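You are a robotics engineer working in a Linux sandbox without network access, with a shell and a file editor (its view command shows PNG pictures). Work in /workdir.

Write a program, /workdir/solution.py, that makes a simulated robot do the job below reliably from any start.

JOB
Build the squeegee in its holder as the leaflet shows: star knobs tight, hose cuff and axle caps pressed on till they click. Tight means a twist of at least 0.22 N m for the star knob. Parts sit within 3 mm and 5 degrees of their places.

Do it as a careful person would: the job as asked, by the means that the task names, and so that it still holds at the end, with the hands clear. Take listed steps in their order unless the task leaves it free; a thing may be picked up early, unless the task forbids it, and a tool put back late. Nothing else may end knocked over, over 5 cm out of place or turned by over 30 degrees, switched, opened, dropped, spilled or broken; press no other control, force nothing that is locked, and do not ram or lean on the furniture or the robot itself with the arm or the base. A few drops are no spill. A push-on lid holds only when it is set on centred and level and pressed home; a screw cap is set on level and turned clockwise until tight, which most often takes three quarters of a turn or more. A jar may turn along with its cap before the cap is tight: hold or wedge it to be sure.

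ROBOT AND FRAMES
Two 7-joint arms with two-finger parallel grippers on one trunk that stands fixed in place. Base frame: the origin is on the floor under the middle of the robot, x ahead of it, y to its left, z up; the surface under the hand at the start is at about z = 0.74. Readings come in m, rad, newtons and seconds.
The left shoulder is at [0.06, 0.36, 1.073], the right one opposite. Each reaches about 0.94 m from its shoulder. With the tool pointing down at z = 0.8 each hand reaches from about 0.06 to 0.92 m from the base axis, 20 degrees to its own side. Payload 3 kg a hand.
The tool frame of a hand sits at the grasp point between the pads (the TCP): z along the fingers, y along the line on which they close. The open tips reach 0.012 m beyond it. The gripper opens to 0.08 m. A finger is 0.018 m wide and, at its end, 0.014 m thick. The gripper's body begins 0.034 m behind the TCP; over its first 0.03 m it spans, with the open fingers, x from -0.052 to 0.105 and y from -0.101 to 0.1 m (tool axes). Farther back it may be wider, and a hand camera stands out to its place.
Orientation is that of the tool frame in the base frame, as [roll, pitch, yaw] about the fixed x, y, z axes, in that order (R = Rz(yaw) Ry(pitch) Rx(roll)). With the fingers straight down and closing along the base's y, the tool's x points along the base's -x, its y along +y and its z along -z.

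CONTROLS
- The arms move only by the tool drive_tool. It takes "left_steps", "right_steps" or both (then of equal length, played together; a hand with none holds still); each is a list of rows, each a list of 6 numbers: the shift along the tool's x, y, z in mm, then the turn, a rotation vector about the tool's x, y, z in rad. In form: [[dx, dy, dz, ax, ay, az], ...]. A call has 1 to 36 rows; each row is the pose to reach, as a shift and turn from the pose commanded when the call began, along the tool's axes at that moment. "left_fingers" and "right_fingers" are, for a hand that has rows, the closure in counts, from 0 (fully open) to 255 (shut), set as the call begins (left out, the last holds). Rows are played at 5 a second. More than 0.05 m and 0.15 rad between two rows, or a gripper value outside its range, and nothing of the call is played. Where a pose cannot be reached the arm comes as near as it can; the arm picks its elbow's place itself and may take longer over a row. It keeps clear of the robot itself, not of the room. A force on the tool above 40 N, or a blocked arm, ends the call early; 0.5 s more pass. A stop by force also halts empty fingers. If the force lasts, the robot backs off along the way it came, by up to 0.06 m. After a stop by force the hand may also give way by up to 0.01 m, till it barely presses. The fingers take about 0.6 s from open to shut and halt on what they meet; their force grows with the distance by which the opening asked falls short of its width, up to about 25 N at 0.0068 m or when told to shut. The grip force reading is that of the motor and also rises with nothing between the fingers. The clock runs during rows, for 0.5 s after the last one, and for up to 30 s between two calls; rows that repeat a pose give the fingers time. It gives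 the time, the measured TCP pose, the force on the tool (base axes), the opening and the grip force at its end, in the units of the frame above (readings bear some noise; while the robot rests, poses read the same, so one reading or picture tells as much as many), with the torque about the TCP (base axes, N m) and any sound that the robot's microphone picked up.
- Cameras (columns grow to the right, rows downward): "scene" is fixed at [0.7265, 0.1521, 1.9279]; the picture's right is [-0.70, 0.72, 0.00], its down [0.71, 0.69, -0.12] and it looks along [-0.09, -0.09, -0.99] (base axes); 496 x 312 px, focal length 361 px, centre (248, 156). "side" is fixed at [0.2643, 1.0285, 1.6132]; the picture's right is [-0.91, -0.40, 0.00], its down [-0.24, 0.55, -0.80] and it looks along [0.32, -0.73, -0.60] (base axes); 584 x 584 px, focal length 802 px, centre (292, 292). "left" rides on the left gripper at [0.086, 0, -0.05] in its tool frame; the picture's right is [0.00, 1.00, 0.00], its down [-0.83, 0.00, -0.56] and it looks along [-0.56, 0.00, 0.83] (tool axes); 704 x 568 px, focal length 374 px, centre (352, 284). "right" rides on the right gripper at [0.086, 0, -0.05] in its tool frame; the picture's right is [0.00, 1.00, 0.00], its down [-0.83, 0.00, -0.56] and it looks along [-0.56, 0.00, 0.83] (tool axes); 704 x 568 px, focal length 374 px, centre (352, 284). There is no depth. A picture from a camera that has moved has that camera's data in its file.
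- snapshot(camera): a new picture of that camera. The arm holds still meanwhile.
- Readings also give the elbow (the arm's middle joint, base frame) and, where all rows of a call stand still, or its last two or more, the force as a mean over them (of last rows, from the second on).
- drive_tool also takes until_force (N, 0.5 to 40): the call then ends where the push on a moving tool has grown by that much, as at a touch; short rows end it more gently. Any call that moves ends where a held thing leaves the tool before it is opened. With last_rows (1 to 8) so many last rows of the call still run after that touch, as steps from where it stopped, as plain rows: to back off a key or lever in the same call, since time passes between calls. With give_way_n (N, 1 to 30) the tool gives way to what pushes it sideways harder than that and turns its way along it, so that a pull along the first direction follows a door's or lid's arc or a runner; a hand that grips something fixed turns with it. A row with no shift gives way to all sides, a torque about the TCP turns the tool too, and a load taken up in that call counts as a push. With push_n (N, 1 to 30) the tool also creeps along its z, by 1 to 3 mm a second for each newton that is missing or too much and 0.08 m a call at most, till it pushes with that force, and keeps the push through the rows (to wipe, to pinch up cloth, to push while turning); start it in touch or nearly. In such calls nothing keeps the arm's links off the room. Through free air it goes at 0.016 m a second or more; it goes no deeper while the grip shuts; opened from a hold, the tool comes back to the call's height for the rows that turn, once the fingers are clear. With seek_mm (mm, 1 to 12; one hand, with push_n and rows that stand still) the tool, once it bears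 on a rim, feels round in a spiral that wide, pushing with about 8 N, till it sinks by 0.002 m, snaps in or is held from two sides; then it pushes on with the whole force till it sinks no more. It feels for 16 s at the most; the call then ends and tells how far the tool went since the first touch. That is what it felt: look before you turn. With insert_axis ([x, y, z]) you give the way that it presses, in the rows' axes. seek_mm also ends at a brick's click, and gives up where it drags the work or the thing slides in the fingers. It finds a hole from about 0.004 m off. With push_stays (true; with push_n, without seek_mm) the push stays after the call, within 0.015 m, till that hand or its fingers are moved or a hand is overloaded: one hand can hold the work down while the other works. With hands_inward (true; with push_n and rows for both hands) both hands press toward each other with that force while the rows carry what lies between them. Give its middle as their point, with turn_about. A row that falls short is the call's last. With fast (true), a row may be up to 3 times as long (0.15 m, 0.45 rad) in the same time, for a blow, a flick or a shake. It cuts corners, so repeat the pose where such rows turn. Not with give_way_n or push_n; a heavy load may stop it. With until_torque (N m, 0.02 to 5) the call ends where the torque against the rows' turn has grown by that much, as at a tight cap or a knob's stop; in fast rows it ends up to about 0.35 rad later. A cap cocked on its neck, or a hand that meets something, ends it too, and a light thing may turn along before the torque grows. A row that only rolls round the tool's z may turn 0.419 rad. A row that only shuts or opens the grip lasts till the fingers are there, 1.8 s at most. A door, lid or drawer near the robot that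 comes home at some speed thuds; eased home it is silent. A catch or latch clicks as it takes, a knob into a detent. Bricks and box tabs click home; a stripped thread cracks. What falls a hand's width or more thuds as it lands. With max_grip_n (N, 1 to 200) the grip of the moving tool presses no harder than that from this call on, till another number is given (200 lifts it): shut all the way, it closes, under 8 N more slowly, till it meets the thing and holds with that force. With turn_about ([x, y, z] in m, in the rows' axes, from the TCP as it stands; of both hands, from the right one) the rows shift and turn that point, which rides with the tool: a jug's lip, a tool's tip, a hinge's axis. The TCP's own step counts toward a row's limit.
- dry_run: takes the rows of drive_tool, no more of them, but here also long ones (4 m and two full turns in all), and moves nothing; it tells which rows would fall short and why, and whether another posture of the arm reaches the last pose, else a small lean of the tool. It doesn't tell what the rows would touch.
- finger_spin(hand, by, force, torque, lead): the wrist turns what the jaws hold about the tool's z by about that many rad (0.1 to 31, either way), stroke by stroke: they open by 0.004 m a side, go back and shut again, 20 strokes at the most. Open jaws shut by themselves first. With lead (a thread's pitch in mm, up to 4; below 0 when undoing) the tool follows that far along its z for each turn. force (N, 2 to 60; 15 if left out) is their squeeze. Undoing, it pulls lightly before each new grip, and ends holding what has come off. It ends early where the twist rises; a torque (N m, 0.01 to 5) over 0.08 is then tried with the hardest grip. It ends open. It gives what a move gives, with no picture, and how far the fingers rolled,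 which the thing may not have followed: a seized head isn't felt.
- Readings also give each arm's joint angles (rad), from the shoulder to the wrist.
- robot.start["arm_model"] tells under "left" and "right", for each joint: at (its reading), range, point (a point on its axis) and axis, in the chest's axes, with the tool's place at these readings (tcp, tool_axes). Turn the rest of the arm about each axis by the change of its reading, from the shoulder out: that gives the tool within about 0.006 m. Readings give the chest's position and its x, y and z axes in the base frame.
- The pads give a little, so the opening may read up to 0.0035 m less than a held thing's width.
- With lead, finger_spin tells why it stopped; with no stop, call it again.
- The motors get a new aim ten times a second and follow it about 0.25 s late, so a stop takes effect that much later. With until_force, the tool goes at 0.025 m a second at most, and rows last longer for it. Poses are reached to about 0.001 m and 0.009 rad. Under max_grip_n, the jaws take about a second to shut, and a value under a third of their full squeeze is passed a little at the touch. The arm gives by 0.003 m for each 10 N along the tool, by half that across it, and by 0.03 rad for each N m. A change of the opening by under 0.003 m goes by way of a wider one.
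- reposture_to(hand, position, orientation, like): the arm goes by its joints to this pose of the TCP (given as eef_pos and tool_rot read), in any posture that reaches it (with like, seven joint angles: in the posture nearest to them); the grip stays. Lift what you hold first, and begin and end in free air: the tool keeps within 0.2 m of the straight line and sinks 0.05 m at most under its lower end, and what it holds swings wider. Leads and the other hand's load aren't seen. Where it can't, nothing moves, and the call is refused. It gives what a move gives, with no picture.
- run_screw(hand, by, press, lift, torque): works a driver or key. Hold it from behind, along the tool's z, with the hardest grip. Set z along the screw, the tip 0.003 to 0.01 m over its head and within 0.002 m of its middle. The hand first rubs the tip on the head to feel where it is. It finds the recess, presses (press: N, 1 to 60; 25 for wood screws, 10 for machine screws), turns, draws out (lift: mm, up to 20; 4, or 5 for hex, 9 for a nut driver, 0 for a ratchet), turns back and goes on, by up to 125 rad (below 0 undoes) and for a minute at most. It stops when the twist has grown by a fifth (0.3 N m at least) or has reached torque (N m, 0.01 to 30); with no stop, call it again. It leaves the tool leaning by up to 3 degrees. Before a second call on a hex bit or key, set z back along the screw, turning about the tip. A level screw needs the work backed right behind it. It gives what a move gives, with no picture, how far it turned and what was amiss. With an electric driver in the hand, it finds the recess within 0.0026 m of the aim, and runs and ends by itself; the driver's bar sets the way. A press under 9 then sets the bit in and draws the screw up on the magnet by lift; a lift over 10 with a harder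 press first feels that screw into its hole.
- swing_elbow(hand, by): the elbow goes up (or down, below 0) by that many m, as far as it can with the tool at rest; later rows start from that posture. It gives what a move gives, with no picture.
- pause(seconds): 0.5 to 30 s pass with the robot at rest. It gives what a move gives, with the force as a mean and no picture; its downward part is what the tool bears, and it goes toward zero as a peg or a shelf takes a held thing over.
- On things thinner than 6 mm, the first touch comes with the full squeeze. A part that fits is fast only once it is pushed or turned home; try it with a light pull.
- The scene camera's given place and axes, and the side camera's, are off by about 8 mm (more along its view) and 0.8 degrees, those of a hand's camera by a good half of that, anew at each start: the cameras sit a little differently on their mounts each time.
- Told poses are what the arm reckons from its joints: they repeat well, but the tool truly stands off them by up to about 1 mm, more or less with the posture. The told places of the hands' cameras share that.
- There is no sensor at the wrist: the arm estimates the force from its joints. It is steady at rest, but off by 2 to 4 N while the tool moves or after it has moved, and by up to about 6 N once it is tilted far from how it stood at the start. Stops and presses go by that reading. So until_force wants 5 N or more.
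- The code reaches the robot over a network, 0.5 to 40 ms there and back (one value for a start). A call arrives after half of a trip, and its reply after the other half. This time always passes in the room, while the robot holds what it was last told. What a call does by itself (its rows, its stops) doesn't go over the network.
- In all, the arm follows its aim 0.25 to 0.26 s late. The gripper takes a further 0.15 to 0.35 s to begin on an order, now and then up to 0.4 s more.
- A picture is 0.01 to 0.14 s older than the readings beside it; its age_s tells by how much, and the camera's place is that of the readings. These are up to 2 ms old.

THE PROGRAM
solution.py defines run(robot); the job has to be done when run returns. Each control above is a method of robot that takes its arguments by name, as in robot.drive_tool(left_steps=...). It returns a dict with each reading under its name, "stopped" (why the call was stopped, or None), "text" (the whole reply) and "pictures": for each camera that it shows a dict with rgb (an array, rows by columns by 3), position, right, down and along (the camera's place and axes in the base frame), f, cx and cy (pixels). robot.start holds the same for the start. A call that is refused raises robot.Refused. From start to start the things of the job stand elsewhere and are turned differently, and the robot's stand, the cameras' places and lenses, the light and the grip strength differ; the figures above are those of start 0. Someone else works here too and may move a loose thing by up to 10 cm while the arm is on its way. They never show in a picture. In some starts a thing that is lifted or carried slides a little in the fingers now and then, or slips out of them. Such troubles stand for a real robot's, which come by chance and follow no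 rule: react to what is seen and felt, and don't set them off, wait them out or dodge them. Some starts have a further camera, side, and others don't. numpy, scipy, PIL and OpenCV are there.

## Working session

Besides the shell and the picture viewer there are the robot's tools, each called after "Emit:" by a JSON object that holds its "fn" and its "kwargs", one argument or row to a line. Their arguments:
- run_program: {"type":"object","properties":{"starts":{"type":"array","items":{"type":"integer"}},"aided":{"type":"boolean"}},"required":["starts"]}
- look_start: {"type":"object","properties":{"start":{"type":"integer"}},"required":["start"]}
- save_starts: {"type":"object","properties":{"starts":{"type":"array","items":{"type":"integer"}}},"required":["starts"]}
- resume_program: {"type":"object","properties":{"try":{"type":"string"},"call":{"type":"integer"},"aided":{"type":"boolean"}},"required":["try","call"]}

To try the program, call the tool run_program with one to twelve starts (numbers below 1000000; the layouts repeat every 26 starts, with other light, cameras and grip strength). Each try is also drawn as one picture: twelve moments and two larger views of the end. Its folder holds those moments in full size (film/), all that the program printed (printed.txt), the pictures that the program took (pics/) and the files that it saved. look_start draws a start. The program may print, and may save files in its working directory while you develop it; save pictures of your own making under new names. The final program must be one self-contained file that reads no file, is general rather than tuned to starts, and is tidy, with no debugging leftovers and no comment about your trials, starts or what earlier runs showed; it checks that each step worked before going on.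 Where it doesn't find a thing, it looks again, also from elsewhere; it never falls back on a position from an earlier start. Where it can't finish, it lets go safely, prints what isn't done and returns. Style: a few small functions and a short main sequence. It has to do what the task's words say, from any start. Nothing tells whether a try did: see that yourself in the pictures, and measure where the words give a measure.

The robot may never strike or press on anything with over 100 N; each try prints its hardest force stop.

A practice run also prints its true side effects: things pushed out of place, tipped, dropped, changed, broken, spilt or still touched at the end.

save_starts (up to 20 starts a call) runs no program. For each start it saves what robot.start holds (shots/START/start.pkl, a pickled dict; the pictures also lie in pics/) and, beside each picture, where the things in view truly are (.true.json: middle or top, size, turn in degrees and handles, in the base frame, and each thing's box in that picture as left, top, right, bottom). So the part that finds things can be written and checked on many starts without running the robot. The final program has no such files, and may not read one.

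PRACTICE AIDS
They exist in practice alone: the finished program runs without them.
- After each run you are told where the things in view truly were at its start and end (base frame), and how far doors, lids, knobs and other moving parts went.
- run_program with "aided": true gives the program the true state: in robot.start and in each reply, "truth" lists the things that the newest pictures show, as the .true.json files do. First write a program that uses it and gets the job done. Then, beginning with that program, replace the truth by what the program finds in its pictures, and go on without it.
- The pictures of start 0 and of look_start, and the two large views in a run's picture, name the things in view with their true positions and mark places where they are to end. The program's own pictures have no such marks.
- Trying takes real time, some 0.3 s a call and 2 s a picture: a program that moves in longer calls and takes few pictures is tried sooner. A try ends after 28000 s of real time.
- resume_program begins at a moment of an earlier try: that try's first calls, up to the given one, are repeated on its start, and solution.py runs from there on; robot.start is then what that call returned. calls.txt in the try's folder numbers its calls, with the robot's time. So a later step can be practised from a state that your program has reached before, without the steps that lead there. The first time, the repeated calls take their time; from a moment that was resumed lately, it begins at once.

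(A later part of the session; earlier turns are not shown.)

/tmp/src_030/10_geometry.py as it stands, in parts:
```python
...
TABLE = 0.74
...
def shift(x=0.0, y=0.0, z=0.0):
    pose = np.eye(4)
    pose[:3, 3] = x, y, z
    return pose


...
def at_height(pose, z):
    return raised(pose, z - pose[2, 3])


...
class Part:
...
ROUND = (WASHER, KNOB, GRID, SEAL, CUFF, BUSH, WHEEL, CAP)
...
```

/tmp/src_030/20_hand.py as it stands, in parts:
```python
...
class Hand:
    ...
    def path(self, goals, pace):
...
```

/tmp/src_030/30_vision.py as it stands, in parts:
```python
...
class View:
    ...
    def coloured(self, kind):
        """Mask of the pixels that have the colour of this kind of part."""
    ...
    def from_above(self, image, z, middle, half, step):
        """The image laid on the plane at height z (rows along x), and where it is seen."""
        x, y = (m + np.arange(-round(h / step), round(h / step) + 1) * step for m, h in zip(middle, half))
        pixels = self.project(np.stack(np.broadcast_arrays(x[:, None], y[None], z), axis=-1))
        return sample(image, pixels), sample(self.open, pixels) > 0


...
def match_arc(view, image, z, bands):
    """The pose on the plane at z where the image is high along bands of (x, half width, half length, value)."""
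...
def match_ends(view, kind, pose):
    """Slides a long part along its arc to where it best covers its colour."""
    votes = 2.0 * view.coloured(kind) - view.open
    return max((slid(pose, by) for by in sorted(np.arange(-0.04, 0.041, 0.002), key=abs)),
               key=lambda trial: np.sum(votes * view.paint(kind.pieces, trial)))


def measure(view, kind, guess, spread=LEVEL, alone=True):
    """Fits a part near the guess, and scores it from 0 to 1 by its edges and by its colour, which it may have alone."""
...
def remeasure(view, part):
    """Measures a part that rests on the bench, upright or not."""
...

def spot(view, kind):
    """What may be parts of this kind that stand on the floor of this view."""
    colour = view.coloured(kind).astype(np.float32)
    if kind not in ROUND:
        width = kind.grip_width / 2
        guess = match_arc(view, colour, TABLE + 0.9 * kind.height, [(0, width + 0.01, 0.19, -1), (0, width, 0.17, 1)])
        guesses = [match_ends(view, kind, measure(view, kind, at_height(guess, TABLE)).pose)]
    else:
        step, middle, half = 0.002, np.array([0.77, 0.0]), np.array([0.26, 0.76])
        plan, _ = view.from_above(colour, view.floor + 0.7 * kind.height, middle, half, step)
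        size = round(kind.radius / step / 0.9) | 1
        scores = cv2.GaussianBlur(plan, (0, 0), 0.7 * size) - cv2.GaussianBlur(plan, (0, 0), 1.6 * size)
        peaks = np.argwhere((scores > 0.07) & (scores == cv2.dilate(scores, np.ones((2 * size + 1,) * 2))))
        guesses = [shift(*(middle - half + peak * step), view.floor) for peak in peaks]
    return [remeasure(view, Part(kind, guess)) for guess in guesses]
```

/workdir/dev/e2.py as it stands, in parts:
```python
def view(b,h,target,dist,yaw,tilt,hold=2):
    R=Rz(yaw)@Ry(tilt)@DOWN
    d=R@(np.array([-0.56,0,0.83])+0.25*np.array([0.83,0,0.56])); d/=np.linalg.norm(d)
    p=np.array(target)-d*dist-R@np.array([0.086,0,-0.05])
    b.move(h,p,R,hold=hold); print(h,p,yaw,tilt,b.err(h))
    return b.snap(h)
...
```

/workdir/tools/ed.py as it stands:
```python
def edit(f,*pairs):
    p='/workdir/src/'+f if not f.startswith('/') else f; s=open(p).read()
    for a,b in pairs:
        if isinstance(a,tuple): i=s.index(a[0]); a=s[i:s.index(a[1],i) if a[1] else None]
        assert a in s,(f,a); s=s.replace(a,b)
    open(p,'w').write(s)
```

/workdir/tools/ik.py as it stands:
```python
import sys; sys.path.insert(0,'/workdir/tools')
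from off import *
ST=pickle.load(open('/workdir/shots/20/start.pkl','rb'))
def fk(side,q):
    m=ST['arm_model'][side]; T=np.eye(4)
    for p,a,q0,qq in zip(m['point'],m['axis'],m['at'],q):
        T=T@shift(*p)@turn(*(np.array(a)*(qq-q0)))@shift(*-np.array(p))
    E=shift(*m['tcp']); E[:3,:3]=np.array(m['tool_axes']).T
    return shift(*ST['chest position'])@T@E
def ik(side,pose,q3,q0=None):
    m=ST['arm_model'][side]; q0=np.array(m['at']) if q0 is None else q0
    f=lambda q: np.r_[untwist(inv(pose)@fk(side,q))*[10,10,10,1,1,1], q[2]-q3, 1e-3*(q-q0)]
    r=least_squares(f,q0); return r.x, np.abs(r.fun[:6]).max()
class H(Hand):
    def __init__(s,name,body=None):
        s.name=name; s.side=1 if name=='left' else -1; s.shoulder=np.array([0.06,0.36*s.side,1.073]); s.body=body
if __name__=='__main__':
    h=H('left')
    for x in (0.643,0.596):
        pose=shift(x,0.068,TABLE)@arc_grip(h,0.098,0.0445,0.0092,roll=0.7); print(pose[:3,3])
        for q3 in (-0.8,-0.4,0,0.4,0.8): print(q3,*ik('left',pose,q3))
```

```bash
cd /workdir; cat src/60_round.py src/70_body.py src/80_run.py
```

```text
# ---------------------------------------------------------------- the round parts

def approach(job, plan, part, back, height):
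    """Brings the hand at least this high over its stance at a part, and clear of all that is near."""
    hand, stance = plan.hand, plan.pick
    pose = backed(stance.pose, stance.slide + back)
    rise = obstacles(job, hand, part).rise(apply(pose, hand_points(stance.opening)), 6)
    pose = raised(pose, max(rise + 0.006, height))
    if abs(at_height(hand.aim, pose[2, 3]) - pose).max() > 0.012:
        hand.travel(pose, width=stance.opening)
    hand.trim(pose, width=stance.opening)


def find_again(job, part, looks):
    """Measures a loose part and its neighbours afresh, with one look after another till it shows."""
    part.score = 0
    for look in looks:
        look()
        for other in job.loose:
            if other is not part and other.kind is part.kind and distance(other.middle, part.middle) < part.kind.radius:
                return other
    job.loose = [other for other in job.loose if other is not part]
    raise Setback(f"a {part.kind.name} is not where it was")


def look_closely(job, plan, part, back):
    approach(job, plan, part, back, 0.045)
    job.notice(job.look_at_bench(plan.hand, part.floor), ROUND)


def grasp(hand, kind, stance):
    """Brings the fingers round a part, grips it and takes it out from under the body's edge."""
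    entry = backed(stance.pose, stance.slide)
    try:
        for goal in (entry, stance.pose) if stance.slide else (entry,):
            if hand.feel(goal) and distance(hand.pose, goal) > 0.003:
                raise Setback(f"the fingers struck something by the {kind.name}")
        hand.take(kind)
        hand.source = entry
        return hand.pose
    except Setback:
        hand.grip(stance.opening)
        raise
    finally:
        if stance.slide:
            hand.feel(raised(hand.aim, 0.001), raised(at_height(entry, hand.aim[2, 3]), 0.001), force=15)


def pick_round(job, part, plan, seat=None):
    """Picks a round part up. Returns the hand, how it holds the part, and its stance at the part's place."""
    kind, job.missed = part.kind, part.middle[:2, 3]
    if plan.cost == np.inf:
        raise Setback(f"the hands can't get at a {kind.name}")
    hand = job.use(plan.hand)
    part = find_again(job, part, [partial(look_closely, job, plan, part, back) for back in (0, 0.04, 0.08)])
    plan = plan_carry(job, [hand], part, seat)
    if plan.cost == np.inf:
        raise Setback(f"the fingers don't fit round a {kind.name}")
    tips = apply(plan.pick.pose, hand_points(plan.pick.opening))[:, 2].min()
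    approach(job, plan, part, 0, part.corners[:, 2].max() + 0.004 - tips)
    job.tried.append(plan.pick.pose)
    held = inv(grasp(hand, kind, plan.pick)) @ part.pose
    held[1, 3] = inv(plan.hold)[1, 3]
    job.loose.remove(part)
    return hand, held, plan.put


def set_out(job, part, plan):
    """Moves a part to a free place on the bench; one that has fallen over is stood up on the way."""
    hand, held, stance = pick_round(job, part, plan)
    carry(job, hand, part.kind, held, raised(stance.pose, 0.008))
    hand.feel(raised(stance.pose, 0.0005), pace=0.002)
    part = Part(part.kind, hand.pose @ held)
    hand.let_go()
    if part.tilt > 0.05:
        scan(job, hand, *part.middle[:2, 3], 0.22)
    else:
        job.loose.append(replace(part, pose=at_height(part.pose, TABLE)))


def rake(job, part):
    """Draws a part out of a place where the fingers don't fit round it."""
    hand, job.missed = job.hands[int(part.pose[1, 3] < 0)], part.middle[:2, 3]
    part = find_again(job, part, [partial(scan, job, hand, *job.missed, 0.22, part.floor)])
    start, end = plan_rake(job, hand, part)
    hand.travel(raised(start, part.kind.height + 0.02), width=0)
    hand.trim(raised(start, part.kind.height + 0.004))
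    if hand.feel(start):
        raise Setback(f"the fingers struck something by the {part.kind.name}")
    hand.feel(end, force=10, pace=0.005)
    job.loose.remove(part)
    scan(job, hand, *hand.pose[:2, 3], 0.22)


def make_room(job, part):
    """Sets a part out or, where the hands can't get at it, its nearest neighbour."""
    for other in sorted(job.loose, key=lambda other: distance(other.middle, part.middle)):
        if other.kind in ROUND and distance(other.middle, part.middle) < 0.09:
            plan = plan_carry(job, job.hands, other)
            if plan.cost < np.inf:
                return set_out(job, other, plan)
    rake(job, part)


def choose(job, kind, seat):
    """The leftmost part of a kind, with a plan to bring it. One that is awkward to bring is first set out."""
    for _ in range(6):
        part = max(find_round(job, [kind]), key=lambda part: (part.floor, part.pose[1, 3]))
        plan = plan_carry(job, job.hands, part, seat)
        if plan.cost < AWKWARD or plan.cost < plan_carry(job, job.hands, part).cost + 0.5:
            break
        make_room(job, part)
    return part, plan


def post_place(job, hand, view, kind, seat):
    """Where a seat is, corrected by the neck or by the part that is already on its post."""
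    for part in (Part(NECK, np.eye(4)), *job.built):
        if part.kind is GUIDES.get(kind) and abs(part.pose[1, 3] - seat[1, 3]) < 0.01:
            seen = on_body(view, hand, part.kind, part.pose, (0.002, 0.002, 0.0005, 0, 0, 0))
            if seen.score > 0.4:
                return at_height(seen.pose, (hand.body @ seat)[2, 3])
    return hand.body @ seat


def bring(job, kind, seat):
    """Fetches a part and holds it just over its post. Returns the hand, the grip and the stance."""
    hand, held, stance = pick_round(job, *choose(job, kind, seat), seat)
    rise = obstacles(job, hand).rise((hand.body @ seat)[None, :3, 3], 2)
    over = raised(stance.pose, max(rise + 0.012, OVER_NECK - seat[2, 3]) - stance.drop)
    fronts = [shift(-by) @ over for by in (0.09, 0.07)]
    fronts = [pose for pose in fronts if hand.reaches(pose, at_height(pose, hand.aim[2, 3] + 0.03))]
    carry(job, hand, kind, held, *fronts[:1], backed(over, kind.radius * (kind in GUIDES)))
    view = hand.look()
    held = in_fingers(hand, view, kind, held, (0.002, 0.0006, 0.002, 0.005, 0.02, 0.02))
    place = raised(post_place(job, hand, view, kind, seat), stance.drop)
    stance.pose = shift(*(place[:3, 3] - (stance.pose @ held)[:3, 3])) @ stance.pose
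    hand.trim(raised(stance.pose, rise + 0.003 - stance.drop))
    return hand, held, stance


def fit_loose(job, kind, seat):
    """Sets on a part that only has to rest on its seat."""
    hand, _, stance = bring(job, kind, seat)
    lower(hand, kind, stance.pose, 0.0025)
    leave_seated(hand, kind, seat, 0.006)


def fit_seal(job, kind, seat):
    """The seal is held by its wall, so it is let go over the neck, and pressed home if it hangs."""
    hand, held, stance = bring(job, kind, seat)
    hand.feel(stance.pose, pace=0.002)
    hand.let_go()
    astride = raised(stance.pose @ shift(y=held[1, 3]), 0.005 - stance.drop)
    for _ in range(2):
        if is_seated(hand, kind, seat):
            return
        hand.go(raised(astride, 0.045), width=0.035)
        with suppress(Setback):
            lower(hand, kind, astride, 0.004)
        hand.go(at_height(hand.aim, astride[2, 3] + 0.06), width=0.05)
    if not is_seated(hand, kind, seat):
        raise Setback("the seal did not go home")


def fit_snap(job, kind, seat):
    """Sets a part on and presses, harder each time, till it clicks."""
    hand, _, stance = bring(job, kind, seat)
    lower(hand, kind, stance.pose, 0.007)
    for force in (12, 20, 28):
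        hand.feel(raised(hand.aim, -0.03), force=force, pace=0.0015)
        if hand.clicked:
            return hand.let_go()
    raise Setback(f"the {kind.name} did not click")


def lobes_seen(hand, place):
    """The turn of the knob between the open fingers, times five; nan if it doesn't show."""
    knob = measure(hand.look(), KNOB, place, (0.001, 0.001, 0.003, 0, 0, 0.3), alone=False)
    return 5 * heading(knob.pose) if knob.score > 0.2 else np.nan


def screw_down(hand, place, stroke):
    """Turns the held knob stroke by stroke till it is seen to stand while the pads slip.

    A slipping stroke still takes the knob a little further, so a weak grip makes more of them.
    """
    start, done, stalls, grip, lobes = raised(hand.aim, -0.001), 0, 0, GRIP, np.nan

    def swung(angles):
        return [place @ turn(z=-angle) @ inv(place) @ raised(start, -LEAD * min(done + angle, THREAD))
                for angle in angles]

    while stalls < max(5, 34 - grip) and done < 2 * THREAD:
        angle = stroke if done < THREAD else min(stroke, 0.75 * LOBE)
        hand.play(swung([0, 0, *np.linspace(0, angle, round(8 * angle) + 1)]), 0)
        if not hand.holds(KNOB):
            raise Setback("a star knob came off its stud")
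        angle, grip = heading(start @ inv(hand.aim)), hand.read("grip_force")
        done += max(angle, 0.1)
        hand.play([hand.aim] * 2 + swung(np.linspace(angle, 0, 4)[1:]), 0.045, fast=True)
        hand.find_aim(0.0015)
        if done >= THREAD:
            before, lobes = lobes, lobes_seen(hand, place)
            stalls += abs(wrapped(lobes - before)) < 0.7


def fit_knob(job, kind, seat):
    """Sets a knob on its stud, feels for the thread if it sits high, and screws it tight."""
    hand, held, stance = bring(job, kind, seat)
    hand.feel(raised(stance.pose, 0.003), pace=0.002)
    if hand.pose[2, 3] > stance.pose[2, 3] + 0.0083:
        hand.seek()
        lower(hand, kind, stance.pose, 0.0115)
    screw_down(hand, shift(*(hand.pose @ held)[:2, 3], (hand.body @ seat)[2, 3]), stance.stroke)
    leave_seated(hand, kind, seat, 0.01)


# ---------------------------------------------------------------- parts that the body hems in

def alone(job, body, steps=()):
    """The job as it would be with the body in this pose, these steps done and nothing else on the bench."""
    then = copy(job)
    then.body, then.loose, then.built = body, [], [Part(kind, seat) for _, kind, seat in steps]
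    return then


def is_hemmed_in(job, part):
    """Whether there will be no firm hold on a part once the steps before its own are done."""
    last = max(index for index, (_, kind, _) in enumerate(STEPS) if kind is part.kind)
    planners = [Planner(alone(job, np.eye(4), STEPS[:last]), hand, part, STEPS[last][2]) for hand in job.hands]
    return all(planner.pick(hold, AWKWARD - cost).pose is None
               for planner in planners for hold, cost in firm_holds(part.kind))


def hemmed_in(job, side):
    """The parts that the body hems in on its left or its right half."""
    return [part for part in job.loose if part.kind in ROUND and not part.fallen
            and side * (part.pose - job.hands[0].body)[1, 3] > 0 and is_hemmed_in(job, part)]


def sight_body(job, hand):
    """Looks where the body now is. Returns whether it is in its holder."""
    hand.travel(overlook(hand, (hand.body @ job.body)[:3, 3], 0.26), width=0.08)
    view = hand.look()
    pose, support = fit(view, BODY, hand.body, (0.002, 0.002, 0.002, 0.005, 0.005, 0.01), reaches=(4, 3, 2))
    if support < 0.45:
        pose, support = max((find_body(view, TABLE + z, 0.03) for z in (PLATE, PLATE_THICKNESS + COVER.height, 0.038)),
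                            key=lambda result: result[1])
    if support < 0.4:
        raise Setback("the body was not seen clearly")
    off = untwist(inv(hand.body) @ pose)
    at_home = np.linalg.norm(off[:3]) < 0.004 and np.linalg.norm(off[3:]) < 0.03
    job.body = np.eye(4) if at_home else twist(off)
    return at_home


def neck_grip(job, hand, goal):
    """A grip on the neck that closes across the body as far as reach allows, so that the body can't nod."""
    start, relief = hand.body @ job.body, obstacles(job, hand)
    ways = product(np.arange(0, 2 * np.pi, np.pi / 18), np.arange(-0.4, 0.61, 0.1))
    for yaw, lean in sorted(ways, key=lambda way: abs(np.cos(way[0])) + 0.5 * abs(way[1])):
        grip = turn(z=yaw) @ hold_at(lean, (0, 0, 0.003), 0.02)
        poses = [raised(place @ grip, by) for place in (start, goal) for by in (0, 0.06)]
        if hand.reaches(*poses) and relief.crowding(apply(start @ grip, hand_points(0.044))) < 1:
            return grip
    raise Setback("the hands can't get at the body")


def body_in_fingers(hand, held):
    """Measures how the body sits in the fingers. It may have turned about its neck."""
    view, pose = hand.look(), hand.pose @ held
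    fits = [fit(view, BODY, pose @ turn(z=yaw), (0.001, 0.001, 0.002, 0.05, 0.02, 0.02)) for yaw in np.arange(-0.3, 0.31, 0.03)]
    pose, support = max(fits, key=lambda result: result[1])
    if support < 0.35:
        raise Setback("the body has slid in the fingers")
    return inv(hand.pose) @ pose


def hover(hand, held, place):
    """Holds the body over a place. If it has caught on a pin, it is levelled till it comes free."""
    over = at_height(place, OVER_PINS)
    for _ in range(4):
        hand.go(over @ inv(held), pace=0.008)
        hand.source, lag = place @ inv(held), distance(hand.pose, over @ inv(held))
        held = body_in_fingers(hand, held)
        if lag < 0.003 and abs(untwist(inv(over) @ hand.pose @ held)[3]) < 0.04:
            return held
    raise Setback("the body hangs askew")


def move_body(job, hand, goal):
    """Carries the bare body off its pins or onto them. Returns whether it is then in its holder."""
    start, grip = hand.body @ job.body, neck_grip(job, hand, goal)
    hand.travel(raised(start @ grip, 0.04), width=0.044)
    start, _ = fit(hand.look(), BODY, start, (0.002, 0.002, 0.002, 0.005, 0.005, 0.01))
    hand.trim(raised(start @ grip, 0.03))
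    if hand.feel(start @ grip):
        raise Setback("the fingers struck the body")
    hand.take(BODY)
    held = hover(hand, hover(hand, inv(hand.pose) @ start, start), goal)
    hand.trim(at_height(goal, OVER_PINS - 0.008) @ inv(held))
    lower(hand, BODY, goal @ inv(held), 0.005)
    hand.let_go()
    job.body = inv(hand.body) @ goal
    return sight_body(job, hand)


def clear_away(job, find, *details):
    """Sets parts out till no more are found."""
    for _ in range(8):
        parts = find(job, *details)
        if not parts:
            return
        make_room(job, parts[0])
    raise Setback("a part could not be cleared away")


def underneath(job, footprint):
    return [part for part in job.loose if part.kind in ROUND and footprint.rise(part.corners, 6) > 0.01]


def lay_body_aside(job, side):
    """Lays the body on the cover, a little to one side, once the small parts there are out of its way."""
    cover = next((part for part in job.loose if part.kind is COVER), None) or find_arc(job, job.beside_body(), COVER)
    goal = raised(slid(cover.pose, cover.pose[1, 3] - job.hands[0].body[1, 3] - side * 0.04), COVER.height + PLATE_THICKNESS)
    clear_away(job, underneath, Relief([apply(goal, piece) for piece in BODY.pieces]))
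    move_body(job, job.beside_body(), goal)


def clear_body(job):
    """Sets out the parts that lie under or behind the body, while it is bare and can be lifted off."""
    sight_body(job, job.beside_body())
    for side in (1, -1):
        if any(plan_carry(alone(job, job.body), job.hands, part).cost > AWKWARD for part in hemmed_in(job, side)):
            lay_body_aside(job, -side)
        clear_away(job, hemmed_in, side)


def seat_body(job):
    """Sees that the body is in its holder, and puts it back if it has been lifted off."""
    hand = job.beside_body()
    if not (sight_body(job, hand) or move_body(job, hand, hand.body)):
        raise Setback("the body did not go home")


# ---------------------------------------------------------------- the job

STEPS = [(fit_strip, PLAIN, shift(SLOTS[0], 0, -0.04)),
         (fit_strip, NOTCHED, shift(SLOTS[1], 0, -0.04)),
         (fit_cover, COVER, shift(z=0.009)),
         *((fit_loose, WASHER, on_arc(y, 0.018)) for y in STUDS),
         *((fit_knob, KNOB, on_arc(y, 0.026)) for y in STUDS),
         (fit_loose, GRID, shift(z=0.038)),
         (fit_seal, SEAL, shift(z=0.018)),
         (fit_snap, CUFF, shift(z=0.0267)),
         *((fit_loose, BUSH, on_arc(y, 0.0)) for y in AXLES),
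         *((fit_loose, WHEEL, on_arc(y, 0.0025)) for y in AXLES),
         *((fit_snap, CAP, on_arc(y, 0.021)) for y in AXLES)]


def put_back(hand):
    """Sets what the hand still holds down where it came from, and lifts the hand clear."""
    if hand.source is not None and hand.width > 0.003:
        hand.feel(raised(hand.aim, 0.01), force=30)
        if not hand.feel(at_height(hand.aim, max(hand.aim[2, 3], TRAVEL - 0.03)), force=15):
            with suppress(Setback):
                hand.travel(raised(hand.source, 0.02), height=TRAVEL - 0.03, pace=0.03)
            hand.feel(at_height(hand.aim, hand.source[2, 3] + 0.0005), pace=0.003)
    hand.let_go()


def recover(job):
    """Frees the hands and looks again where the part in work was last seen."""
    for hand in job.hands:
        if hand.source is not None and hand.width < 0.003:
            job.missed = hand.pose[:2, 3]
        if hand.source is not None or hand.aim[2, 3] < TRAVEL:
            with suppress(Setback):
                put_back(hand)
    if job.missed is not None:
        scan(job, job.hands[int(job.missed[1] < 0)], *job.missed, 0.28)


def attempt(job, step, *details, tries=8):
    """Does one step, beginning it afresh after a setback. Returns whether it worked."""
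    job.tried = []
    for _ in range(tries):
        job.missed = None
        try:
            step(job, *details)
            return True
        except Setback as setback:
            print(f"Setback: {setback}.")
        with suppress(Setback):
            recover(job)
    return False


def build(job):
    for step, kind, seat in STEPS[len(job.built):]:
        if not attempt(job, step, kind, seat):
            return
        job.built.append(Part(kind, seat))


def run(robot):
    job = Job(robot)
    if attempt(job, survey):
        attempt(job, clear_body)
        if attempt(job, seat_body):
            build(job)
    for hand in job.hands:
        with suppress(Setback):
            hand.park()
    left = [kind.name for _, kind, _ in STEPS[len(job.built):]]
    print("Not done: " + ", ".join(left) if left else "The squeegee is built.")
```

```bash
cd /workdir; cat dev/debug.py; cat dev/x4.py; cat tools/off.py; cat tools/state.py; cat res.sh; ls runs | tail -30
```

```text
# ======== dev hooks
import pickle, time, traceback, os, builtins
np.set_printoptions(precision=4, suppress=True, linewidth=200)
Kind.__repr__ = lambda s: s.name
LOG = []; EVENTS = []; VERBOSE = [False]; HANDS = {}
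def note(*a):
    t = HANDS['left'].readings['t'] if HANDS else 0
    line = f"[{t:.0f} c{CALLS[0]} v{len(LOG)-1} {time.time() - T0:.0f}] " + ' '.join(str(x) for x in a); EVENTS.append(line)
    with open('trace.txt', 'a') as f: f.write(line + '\n')
CALLS = [0]; T0 = time.time()
def mm(p): return np.round(untwist(p) * 1000, 1).tolist()
_init = Hand.__init__
def _i(self, robot, name, readings):
    _init(self, robot, name, readings); HANDS[name] = self
Hand.__init__ = _i
def _look(self):
    CALLS[0] += 1
    reply = self.robot.snapshot(camera=self.name); pic = reply["pictures"][self.name]; TRUTH[0] = reply.get('truth') or []
    v = View(pic, self); v.index = len(LOG)
    import inspect
    LOG.append(dict({k: x for k, x in pic.items() if k != 'rgb'}, jpg=cv2.imencode('.png', pic['rgb'])[1] if SAVE_PICS else None, cam=self.name, tcp=self.pose, width=self.width, gain=self.gain, mount=self.mount, body=self.body, fits=[], tag=inspect.stack()[1].function, t=self.readings['t']))
    return v
SAVE_PICS = False; TRUTH = [[]]
Hand.look = _look
_fit = fit
def fit(view, kind, pose, *a, **k):
    r = _fit(view, kind, pose, *a, **k)
    if hasattr(view, 'index'):
        LOG[view.index]['fits'].append(('body' if kind is BODY else kind.name, pose, r[0], r[1]))
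        if kind is BODY and k.get('reaches') != (6, 4, 3, 2) and a[0][3] != 0.05: note('  fit body', 'sup %.2f' % r[1], 'at', np.round(r[0][:3, 3], 4).tolist(), 'moved', mm(inv(pose) @ r[0]))
    return r
_play = Hand.play
def _p(self, poses, width=None, **o):
    CALLS[0] += 1
    import inspect
    try: e = _play(self, poses, width, **dict(o))
    except Setback as x: note('REFUSED', x); raise
    r = self.readings
    extra = ' | '.join(l for l in r['text'].split('\n') if not l.startswith(('t:', 'left_', 'right_', 'chest', 'left j', 'right j')))
    who = '>'.join(f.function for f in inspect.stack()[1:3][::-1])
    o = {k: v for k, v in o.items() if k != 'insert_axis'}
    note(self.name[0], who, len(poses), 'w>%.4f' % width if width is not None else '', o or '', 'p', self.read('eef_pos').tolist(), 'miss', np.round(np.r_[self.pose[:3, 3] - poses[-1][:3, 3], untwist(self.pose @ inv(poses[-1]))[3:]] * 1000, 1).tolist(), 'F', self.read('ft_force').tolist(), 'T', self.read('ft_torque').tolist(), 'w', self.width, float(self.read('grip_force')), extra)
    return e
Hand.play = _p
_park = Hand.park
def _pk(self):
    orig = self.robot.reposture_to
    class R:
        def __getattr__(s, n): return getattr(robot, n)
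        def reposture_to(s, **k): CALLS[0] += 1; note('REPOSTURE', self.name, self.read('joint angles')); return orig(**k)
    robot = self.robot; self.robot = R()
    try: _park(self)
    finally: self.robot = robot
Hand.park = _pk
_measure = measure
def measure(view, kind, *a, **k):
    n = len(LOG[view.index]['fits']) if hasattr(view, 'index') else 0
    p = _measure(view, kind, *a, **k)
    if hasattr(view, 'index'):
        LOG[view.index]['fits'][n:] = [(kind.name, a[0], p.pose, p.score)]
    return p
def dump():
    pickle.dump(LOG, open('log.pkl', 'wb'))
_run = run
def print(*a, **k):
    note('PRINT', *a)
    if not str(a[0]).startswith('Setback'): builtins.print(str(a[0])[:60], *a[1:], **k)
def run(robot):
    t0 = time.time()
    try: _run(robot)
    except Exception: 
        note(traceback.format_exc()); builtins.print(traceback.format_exc()[-400:])
    dump(); print('real s', round(time.time() - t0), 'cpu', round(time.process_time()))
ALL_KINDS = {k.name: k for k in (PLAIN, NOTCHED, COVER) + ROUND}
def mark(job, name):
    """saves the state so that a resumed try can go on from here"""
    st = dict(hands=[{k: v for k, v in h.__dict__.items() if k not in ('robot', 'readings')} for h in job.hands],
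              loose=[(p.kind.name, p.pose, p.score) for p in job.loose], built=[(p.kind.name, p.pose, p.score) for p in job.built],
              leaflet=job.leaflet, body=job.body, readings={k: v for k, v in job.hands[0].readings.items() if k not in ('pictures', 'truth')}, calls=CALLS[0])
    pickle.dump(st, open(f'state_{CALLS[0]}.pkl', 'wb')); note('MARK', name, CALLS[0]); dump()
def restore(robot, path):
    import base64; st = pickle.loads(base64.b64decode(path)); job = Job.__new__(Job); job.hands = []
    for d in st['hands']:
        h = Hand.__new__(Hand); h.__dict__.update(d); h.robot = robot; h.readings = st['readings']; h.readings.update({k: v for k, v in robot.start.items() if k in h.readings}); h.aim = h.pose if distance(h.aim, h.pose) > 0.0015 else h.aim; job.hands.append(h); HANDS[h.name] = h
    job.missed = None; job.tried = []; job.body = st.get('body', np.eye(4)); job.leaflet = st.get('leaflet', [])
    for h in job.hands: h.__dict__.setdefault('source', None); h.__dict__.setdefault('clicked', False)
    job.loose, job.built = ([Part(ALL_KINDS[n], p, s) for n, p, s in st[k]] for k in ('loose', 'built')); CALLS[0] = st['calls']
    return job
def truth_near(hand, place, r=0.03):
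    CALLS[0] += 1
    t = hand.robot.snapshot(camera=hand.name).get('truth') or []
    if isinstance(t, dict): t = t.get('things', t)
    try: return [(x['name'], x['centre'], x.get('yaw'), x.get('tilt'), x.get('foot_top_z')) for x in t if 'centre' in x and np.hypot(x['centre'][0] - place[0, 3], x['centre'][1] - place[1, 3]) < r]
    except Exception: return str(t)[:400]
START = os.getcwd().split('start')[-1]
_attempt = attempt
SKIP = []; TRUST = []; GO_ON = False
def attempt(job, step, *a, **k):
    name = a[0].name if a else step.__name__
    if a and a[0] in SKIP: return True
    note('STEP', len(job.built), name)
    if step is not survey: mark(job, f'before {len(job.built)} {name}')
    r = _attempt(job, step, *a, **(dict(tries=4) if GO_ON else k))
    if a and not r and GO_ON: note('GAVE UP', name); r = True
    if step is survey: pickle.dump(([h.body for h in job.hands], [(p.kind.name, p.pose, p.score) for p in job.loose], job.leaflet), open('layout.pkl', 'wb'))
    if step is survey: note('LOOSE', len(job.loose), [(p.kind.name.split()[-1], *np.round(p.pose[:2, 3] * 1000).astype(int).tolist(), round(float(p.score), 2)) for p in job.loose])
    return r
_in_fingers = in_fingers
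def in_fingers(hand, view, kind, held, *a, **k):
    try: return _in_fingers(hand, view, kind, held, *a, **k)
    finally:
        for _, _, p, sc in [f for f in LOG[view.index]['fits'] if f[0] in (kind.name, 'body')][-1:]: note('HELD', kind.name, round(float(sc), 2), mm(inv(hand.pose) @ p @ inv(held)))
_on_body = on_body
def on_body(view, hand, kind, seat, spread):
    p = _on_body(view, hand, kind, seat, spread); note('ONBODY', LOG[view.index]['tag'], kind.name, round(float(p.score), 2), mm(inv(hand.body @ seat) @ p.pose)); return p
_is_seated = is_seated
def is_seated(hand, kind, seat):
    r = _is_seated(hand, kind, seat)
    if not r: note('NOT SEATED', kind.name)
    return r or kind in TRUST
_plan_carry = plan_carry
def plan_carry(job, hands, part, seat=None):
    r = _plan_carry(job, hands, part, seat)
    note('PLAN', part.kind.name, 'out' if seat is None else '', np.round(part.pose[:2, 3], 4), round(r.cost, 2), *([r.hand.name, 'lean %.2f' % np.arccos(-r.hold[2, 2]), 'put %.1f' % r.put.cost, r.put.drop, round(r.put.stroke, 2)] if r.hand else [])); return r
_sight = sight_body
def sight_body(job, hand):
    r = _sight(job, hand); note('SIGHT', mm(job.body)); return r
_lobes_seen = lobes_seen
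def lobes_seen(hand, place):
    r = _lobes_seen(hand, place); t = TRUTH[0]
    if isinstance(t, dict): t = t.get('things', t)
    try: t = [(x['centre'][2], x.get('yaw'), x.get('tilt')) for x in t if 'knob' in x['name'] and np.hypot(x['centre'][0] - place[0, 3], x['centre'][1] - place[1, 3]) < 0.02]
    except Exception: t = str(t)[:200]
    note('LOBES %.1f' % (np.degrees(r / 5) % 72), 'score %.2f' % LOG[-1]['fits'][-1][3], t); return r
_grasp = grasp
def grasp(hand, kind, stance):
    note('GRASP', kind.name, 'cost %.2f' % stance.cost, 'play %.0f' % ((stance.opening - kind.grip_width) * 1000), 'slide', stance.slide); return _grasp(hand, kind, stance)
_bring = bring
TROUBLE = {106: {3: ('drop', 0, -.038), 7: ('off', .002, 0), 8: ('off', 0, .0025), 9: ('drop', 0, -.038), 10: ('off', -.0018, -.0018), 11: ('drop', 0, .098), 14: ('drop', -.02, -.108), 18: ('drop', -.02, -.108)},
           108: {5: ('drop', .005, .03), 7: ('drop', -.003, -.038), 8: ('off', -.0022, 0), 9: ('off', 0, -.002), 10: ('off', .0015, .0015), 12: ('drop', 0, -.1), 13: ('drop', 0, .1), 16: ('drop', -.02, -.108)}}.get(int(START), {})
def bring(job, kind, seat):
    hand, held, stance = _bring(job, kind, seat)
    t = TROUBLE.pop(len(job.built), None)
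    if t:
        note('TROUBLE', kind.name, t)
        if t[0] == 'off':
            stance.pose = shift(*t[1:]) @ stance.pose; hand.go(shift(*t[1:]) @ hand.aim)
        else:
            up = at_height(hand.aim, hand.aim[2, 3] - (hand.aim @ held)[2, 3] + COVER_TOP + (0.04 if len(job.built) > 7 else 0.03))
            hand.go(raised(hand.aim, .02), raised(shift(*t[1:]) @ hand.aim, .02), shift(*t[1:]) @ up)
            hand.grip(min(hand.width + .012, .08)); hand.go(raised(hand.aim, .04)); hand.grip(0)
            raise Setback('dropped on purpose')
    return hand, held, stance
GO_ON = True
if int(START) % 26 == 3: SKIP.extend(ARCS + ROUND)
"""offline access to the program's code and to the views of a run"""
import glob,pickle,sys,os,json
from PIL import Image
exec(''.join(open(f).read() for f in sorted(glob.glob('/workdir/src/*.py'))))
np.set_printoptions(precision=4,suppress=True,linewidth=200)
Kind.__repr__=lambda s:s.name
KINDS={k.name:k for k in (PLAIN,NOTCHED,COVER)+ROUND}
def mm(p): return np.round(untwist(p)*1000,1).tolist()
class Fake: pass
def rundir(r):
    r=str(r)
    return r if os.path.isdir(r) and '/' in r else sorted(glob.glob(f'/workdir/runs/{int(r):03d}_*'))[0]
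def load(r):
    d=rundir(r); log=pickle.load(open(d+'/log.pkl','rb'))
    files=[f for f in sorted(glob.glob(d+'/pics/*.png'),key=lambda f:int(os.path.basename(f).split('_')[0])) if not os.path.basename(f).startswith('000') and f.endswith(('left.png','right.png'))]
    files=files[len(files)-len(log):]
    for e,f in zip(log,files): e['file']=f
    return log
def view_of(e,mount=None):
    h=Fake(); h.mount=e['mount'] if mount is None else mount; h.pose=e['tcp']; h.width=e['width']; h.gain=e['gain']
    return View(dict(e,rgb=np.array(Image.open(e['file']).convert('RGB'))),h)
def draw(v,fits,zoom=1.0,crop=None):
    im=np.clip(v.rgb,0,255).astype(np.uint8)
    M=np.array([[zoom,0,0],[0,zoom,0]],float); size=(int(704*zoom),int(568*zoom))
    if crop is not None: M[:,2]=crop[2]/2-zoom*np.array(crop[:2]); size=(crop[2],crop[2])
    im=cv2.warpAffine(im,M,size,flags=cv2.INTER_CUBIC) if zoom>=1 or crop is not None else cv2.resize(im,size,interpolation=cv2.INTER_AREA)
    for name,pose in fits:
        k=KINDS.get(name); p,n=outline(v,k,pose) if k else slot_edges(v,pose); uv=v.project(apply(pose,p)); uv=uv[v.shows(uv)]
        for q in np.round(uv@M[:,:2].T+M[:,2]).astype(int):
            if 0<=q[0]<size[0]-1 and 0<=q[1]<size[1]-1: im[q[1]:q[1]+1+(zoom>=.7),q[0]:q[0]+1+(zoom>=.7)]=(255,0,255) if k else (0,255,0)
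    return im
def tile(ims,cols,f='/tmp/a.png'):
    ims=list(ims)
    while len(ims)%cols: ims.append(ims[0]*0)
    Image.fromarray(np.vstack([np.hstack(ims[i:i+cols]) for i in range(0,len(ims),cols)])).save(f)
if __name__=='__main__':
    log=load(sys.argv[1]); cols=int(sys.argv[2]); zoom=float(sys.argv[3]); idx=[]
    for a in sys.argv[4:]: idx+=list(range(*map(int,a.split(':')))) if ':' in a else [int(a)]
    ims=[]
    for i in idx or range(len(log)):
        if i>=len(log): break
        e=log[i]; v=view_of(e); last={}
        for n,_,p,s in e['fits']: last[n]=p
        crop=None
        if zoom>1.5:
            ps=[(n,p) for n,p in last.items() if n!='body']
            crop=(*(v.project(apply(ps[-1][1],[0,0,KINDS[ps[-1][0]].height/2])) if ps else (352,400)),int(os.environ.get('SZ',360)))
        im=draw(v,last.items(),zoom,crop); cv2.putText(im,f"{i} {e['tag']}",(4,16),0,0.5,(255,0,255),2); ims.append(im)
    tile(ims,cols)
"""offline job from a saved state"""
import sys; sys.path.insert(0,'/workdir/tools')
from off import *
def job_of(d,call):
    st=pickle.load(open(f'{d}/state_{call}.pkl','rb')); job=Job.__new__(Job); job.hands=[]
    for x in st['hands']:
        h=Hand.__new__(Hand); h.__dict__.update(x); h.readings=st['readings']; job.hands.append(h)
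    job.missed=None; job.tried=[]; job.body=st['body']; job.leaflet=st['leaflet']
    job.loose,job.built=([Part(KINDS[n],p,s) for n,p,s in st[k]] for k in('loose','built'))
    return job
#!/bin/bash
# res.sh RUNDIR CALL 'code' : builds a solution that goes on from a mark
cd /workdir
python3 - "$1" "$2" "$3" <<'P'
import sys,pickle,base64
run,call,code=sys.argv[1:]
open('/tmp/r.py','w').write('\n\ndef run(robot):\n    job = restore(robot, "%s")\n'%base64.b64encode(open(f'runs/{run}/state_{call}.pkl','rb').read()).decode()+''.join('    '+l+'\n' for l in code.split('\n')))
P
./build.sh /tmp/r.py
026_start84
027_start84
028_start100
028_start102
028_start51
028_start80
028_start81
028_start82
028_start85
028_start90
028_start91
028_start94
028_start95
028_start97
029_start106
029_start107
029_start108
029_start81
030_start104
030_start105
030_start109
030_start110
030_start112
030_start113
030_start114
030_start115
030_start118
030_start119
030_start129
030_start133
```

```bash
cd /workdir; cat /tmp/c.py; cat tools/surv.py; grep -n 'PRINT\|LOOSE\|STEP' runs/030_start133/trace.txt | cut -c1-400 | head -20; python3 tools/off.py runs/030_start133 3 0.7 11:20
```

```text
import sys; sys.path.insert(0,'/workdir/tools')
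from off import *
for d in sorted(glob.glob('/workdir/runs/030_start1*')+glob.glob('/workdir/runs/029_start*')):
    log=pickle.load(open(d+'/log.pkl','rb')); out=[]
    for i,e in enumerate(log):
        if e['tag']=='body_in_fingers':
            f=max(e['fits'],key=lambda f:f[3]); o=untwist(inv(e['body'])@f[2])*1000; out.append(f"v{i} s{f[3]:.2f} {np.round(o).astype(int).tolist()}")
    if out: print(d[-12:],' | '.join(out))
"""replays the survey's scans of runs offline and compares with the truth"""
import sys; sys.path.insert(0,'/workdir/tools')
from ik import *
def truth(layout):
    things={}
    for f in glob.glob(f'/workdir/shots/{layout}/pics/*.true.json'):
        for x in json.load(open(f))['things']: things[(x['name'],*np.round(x['centre'][:2],3))]=x
    return list(things.values())
def replay(d):
    log=load(d); job=Job.__new__(Job); job.loose=[]; job.built=[]; job.leaflet=[]; job.tried=[]; job.hands=[H('left'),H('right')]; views=[]
    for e in log:
        if e['tag']!='look_at_bench': continue
        h=job.hands[e['cam']=='right']; h.body=e['body']; v=view_of(e); v.hide(BODY.pieces+HOLDER,h.body); job.notice(v,ROUND); views.append(v)
        job.leaflet+=leaflet_pieces(v,h.body)
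        if len(views)==(4 if int(os.path.basename(d)[:3])<=20 else 6): break
    return job,views
COUNT={WASHER:4,KNOB:4,GRID:1,SEAL:1,CUFF:1,BUSH:2,WHEEL:2,CAP:2}
if __name__=='__main__':
    for d in sys.argv[1:]:
        layout=int(d.split('start')[1])%26; job,views=replay(os.path.abspath(d)); out=[]; errs=[]
        for t in truth(layout):
            k=KINDS[t['name']]
            if k in ARCS: continue
            e=min([np.hypot(*(p.pose[:2,3]-t['centre'][:2])) for p in job.loose if p.kind is k],default=1)
            if e>0.006:
                sc=[round(float(measure(v,k,shift(*t['centre'][:2],TABLE)).score),2) for v in views]
                out.append((k.name.split()[-1],t['centre'][:2],sc))
            else: errs.append(e)
        cnt={k.name.split()[-1]:sum(p.kind is k for p in job.loose)-n for k,n in COUNT.items()}
        print(layout,len(job.loose),{k:v for k,v in cnt.items() if v},out,'err %.1f'%(max(errs)*1000),'min',sorted((round(float(p.score),2),p.kind.name.split()[-1]) for p in job.loose)[:2])
        pickle.dump(([h.body for h in job.hands],[(p.kind.name,p.pose,p.score) for p in job.loose],job.leaflet),open(f'/workdir/dev/layout_{layout}.pkl','wb'))
1:[0 c0 v-1 0] STEP 0 survey
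42:[160 c67 v26 302] LOOSE 18 [('bush', 918, -151, 0.82), ('washer', 564, 206, 0.68), ('washer', 564, 22, 0.5), ('grid', 674, -272, 0.84), ('washer', 616, -223, 0.78), ('bush', 639, 402, 0.83), ('knob', 835, 426, 0.63), ('seal', 754, 493, 0.55), ('wheel', 636, 473, 0.46), ('cuff', 814, -310, 0.87), ('cap', 612, -358, 0.76), ('knob', 706, -411, 0.68), ('washer', 727, 344, 0.81), ('knob', 617, 341, 
43:[160 c67 v26 302] STEP 0 clear_body
100:[273 c119 v35 458] STEP 0 seat_body
127:[327 c144 v40 533] STEP 0 plain rubber strip
142:[355 c158 v44 583] STEP 1 notched rubber strip
159:[386 c174 v48 636] STEP 2 clamp cover
181:[438 c197 v53 710] STEP 3 thick washer
201:[465 c213 v56 751] STEP 4 thick washer
224:[500 c232 v59 842] STEP 5 thick washer
246:[526 c250 v62 918] STEP 6 thick washer
271:[561 c271 v65 993] STEP 7 star knob
285:[580 c281 v67 1018] PRINT Setback: the star knob has slid in the fingers.
401:[834 c394 v80 2023] STEP 8 star knob
512:[1085 c500 v92 2987] STEP 9 star knob
622:[1341 c605 v104 3752] STEP 10 star knob
731:[1612 c709 v116 4593] STEP 11 debris grid
755:[1645 c728 v119 4682] STEP 12 neck seal
777:[1676 c746 v122 4735] STEP 13 hose cuff
800:[1711 c764 v124 4821] STEP 14 flanged bush
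```

View /tmp/a.png

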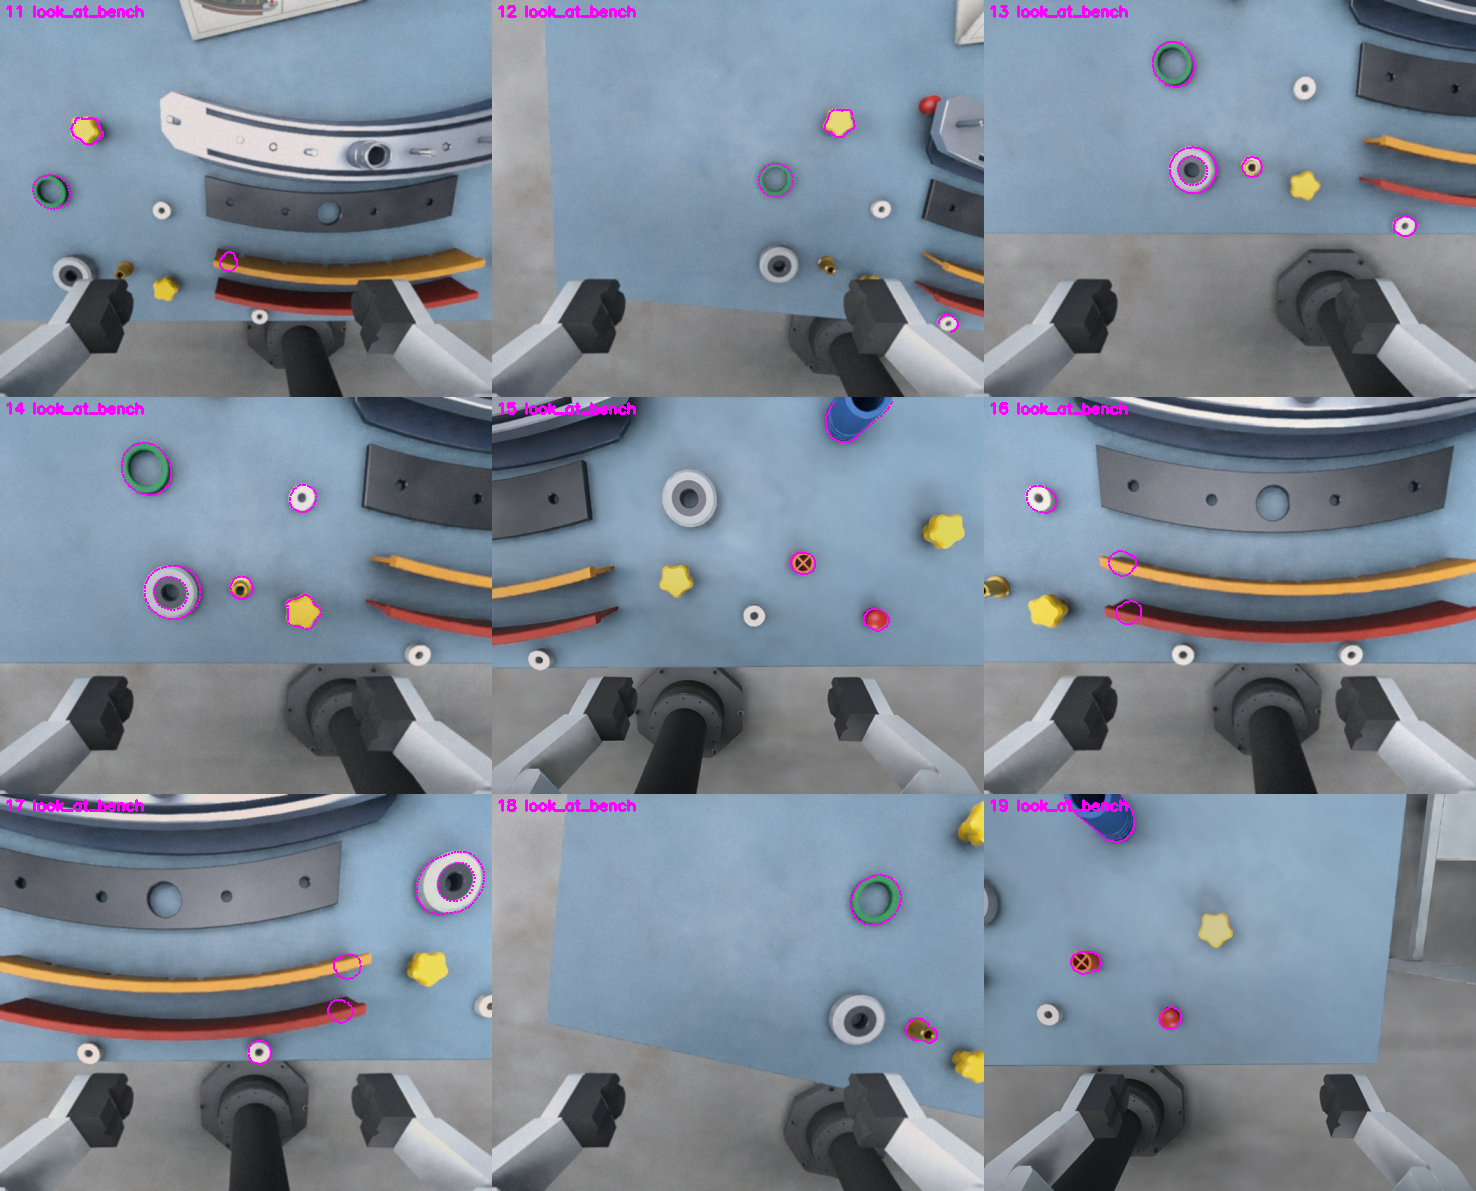

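```bash
cd /workdir; cat tools/ed.py; python3 - <<'P'
import sys; sys.path.insert(0,'tools')
from ed import edit
edit('30_vision.py',
('''def spot(view, kind):
    """What may be parts of this kind that stand on the floor of this view."""
    colour = view.coloured(kind).astype(np.float32)
    if kind not in ROUND:
        width = kind.grip_width / 2
        guess = match_arc(view, colour, TABLE + 0.9 * kind.height, [(0, width + 0.01, 0.19, -1), (0, width, 0.17, 1)])
        guesses = [match_ends(view, kind, measure(view, kind, at_height(guess, TABLE)).pose)]
    else:
        step, middle, half = 0.002, np.array([0.77, 0.0]), np.array([0.26, 0.76])
        plan, _ = view.from_above(colour, view.floor + 0.7 * kind.height, middle, half, step)
        size = round(kind.radius / step / 0.9) | 1
        scores = cv2.GaussianBlur(plan, (0, 0), 0.7 * size) - cv2.GaussianBlur(plan, (0, 0), 1.6 * size)
        peaks = np.argwhere((scores > 0.07) & (scores == cv2.dilate(scores, np.ones((2 * size + 1,) * 2))))
        guesses = [shift(*(middle - half + peak * step), view.floor) for peak in peaks]
    return [remeasure(view, Part(kind, guess)) for guess in guesses]
''','''def blobs(view, kind):
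    """Where the colour of a round part gathers, and where the part then stands if some of it is hidden."""
    step, middle, half = 0.002, np.array([0.77, 0.0]), np.array([0.26, 0.76])
    plan, seen = view.from_above(np.float32(view.coloured(kind)), view.floor + 0.7 * kind.height, middle, half, step)
    size = round(kind.radius / step / 0.9) | 1
    disc = cv2.getStructuringElement(cv2.MORPH_ELLIPSE, (2 * round(kind.radius / step) + 1,) * 2)
    scores = cv2.GaussianBlur(plan, (0, 0), 0.7 * size) - cv2.GaussianBlur(plan, (0, 0), 1.6 * size)
    votes = cv2.filter2D(2 * plan - seen, -1, np.float32(disc))
    for peak in np.argwhere((scores > 0.05) & (scores == cv2.dilate(scores, np.ones((2 * size + 1,) * 2)))):
        near = np.clip(peak + np.argwhere(disc) - len(disc) // 2, 0, np.subtract(plan.shape, 1))
        for cell in [peak] if seen[tuple(near.T)].all() else [peak, near[np.argmax(votes[tuple(near.T)])]]:
            yield shift(*(middle - half + cell * step), view.floor)


def spot(view, kind):
    """What may be parts of this kind that stand on the floor of this view."""
    if kind in ROUND:
        return [remeasure(view, Part(kind, guess)) for guess in blobs(view, kind)]
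    bands = [(0, kind.grip_width / 2 + 0.01, 0.19, -1), (0, kind.grip_width / 2, 0.17, 1)]
    guess = match_arc(view, np.float32(view.coloured(kind)), TABLE + 0.9 * kind.height, bands)
    return [measure(view, kind, match_ends(view, kind, measure(view, kind, at_height(guess, TABLE)).pose))]
'''))
P
sed -i 's/scores > 0.05/scores > 0.07/' src/30_vision.py
time python3 tools/surv.py runs/030_start133 runs/029_start107 runs/029_start81 runs/028_start81 2>&1 | cut -c1-300
```

```text
def edit(f,*pairs):
    p='/workdir/src/'+f if not f.startswith('/') else f; s=open(p).read()
    for a,b in pairs:
        if isinstance(a,tuple): i=s.index(a[0]); a=s[i:s.index(a[1],i) if a[1] else None]
        assert a in s,(f,a); s=s.replace(a,b)
    open(p,'w').write(s)
3 17 {} [] err 3.0 min [(0.53, 'seal'), (0.53, 'washer')]
3 17 {} [] err 2.2 min [(0.37, 'washer'), (0.57, 'washer')]
3 17 {} [] err 2.5 min [(0.43, 'washer'), (0.53, 'cap')]
3 17 {} [] err 3.0 min [(0.47, 'cap'), (0.48, 'washer')]
real	0m58.966s
user	0m52.754s
sys	0m5.870s
```

```bash
cd /workdir; cp -r src /tmp/src_031a; (python3 tools/surv.py runs/030_start1* runs/028_start* > /tmp/surv.txt 2>&1 &) ; grep -n 'PRINT\|STEP\|HELD\|LOOSE' runs/030_start114/trace.txt | cut -c1-200 | head -30; grep -n 'PRINT\|STEP\|HELD' runs/030_start109/trace.txt | cut -c1-200 | head -30
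```

```text
1:[0 c0 v-1 0] STEP 0 survey
22:[85 c35 v14 165] LOOSE 20 [('washer', 843, -273, 0.82), ('cuff', 922, -190, 0.8), ('cap', 608, -325, 0.76), ('grid', 700, -364, 0.75), ('wheel', 703, -199, 0.73), ('washer', 610, -399, 0.71), ('kno
23:[85 c35 v14 165] STEP 0 clear_body
44:[121 c50 v16 208] STEP 0 seat_body
49:[127 c52 v17 213] STEP 0 plain rubber strip
57:[150 c60 v19 256] PRINT Setback: the left hand was stopped: stopped in row 11 (left hand): the held thing left the tool; the commanded pose is now the measured one.
64:[184 c70 v23 356] PRINT Setback: the plain rubber strip was not found.
68:[212 c76 v26 422] PRINT Setback: the plain rubber strip was not found.
72:[242 c82 v29 481] PRINT Setback: the plain rubber strip was not found.
76:[270 c88 v32 539] PRINT Setback: the plain rubber strip was not found.
80:[298 c94 v35 589] PRINT Setback: the plain rubber strip was not found.
84:[324 c100 v38 637] PRINT Setback: the plain rubber strip was not found.
88:[351 c106 v41 686] PRINT Setback: the plain rubber strip was not found.
90:[362 c107 v41 693] PRINT Not done: plain rubber strip, notched rubber strip, clamp cover, thick washer, thick washer, thick washer, thick washer, star knob, star knob, star knob, star knob, debris 
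91:[362 c107 v41 693] PRINT real s 693 cpu 199
1:[0 c0 v-1 0] STEP 0 survey
23:[85 c35 v14 173] STEP 0 clear_body
28:[94 c37 v15 186] STEP 0 seat_body
33:[98 c39 v16 190] STEP 0 plain rubber strip
41:[118 c47 v18 231] PRINT Setback: the left hand was stopped: stopped in row 11 (left hand): the held thing left the tool; the commanded pose is now the measured one.
48:[149 c57 v22 312] PRINT Setback: the plain rubber strip was not found.
52:[172 c63 v25 361] PRINT Setback: the plain rubber strip was not found.
56:[196 c69 v28 406] PRINT Setback: the plain rubber strip was not found.
60:[219 c75 v31 446] PRINT Setback: the plain rubber strip was not found.
64:[242 c81 v34 496] PRINT Setback: the plain rubber strip was not found.
68:[266 c87 v37 538] PRINT Setback: the plain rubber strip was not found.
72:[288 c93 v40 577] PRINT Setback: the plain rubber strip was not found.
74:[296 c94 v40 584] PRINT Not done: plain rubber strip, notched rubber strip, clamp cover, thick washer, thick washer, thick washer, thick washer, star knob, star knob, star knob, star knob, debris g
75:[296 c94 v40 584] PRINT real s 584 cpu 158
```

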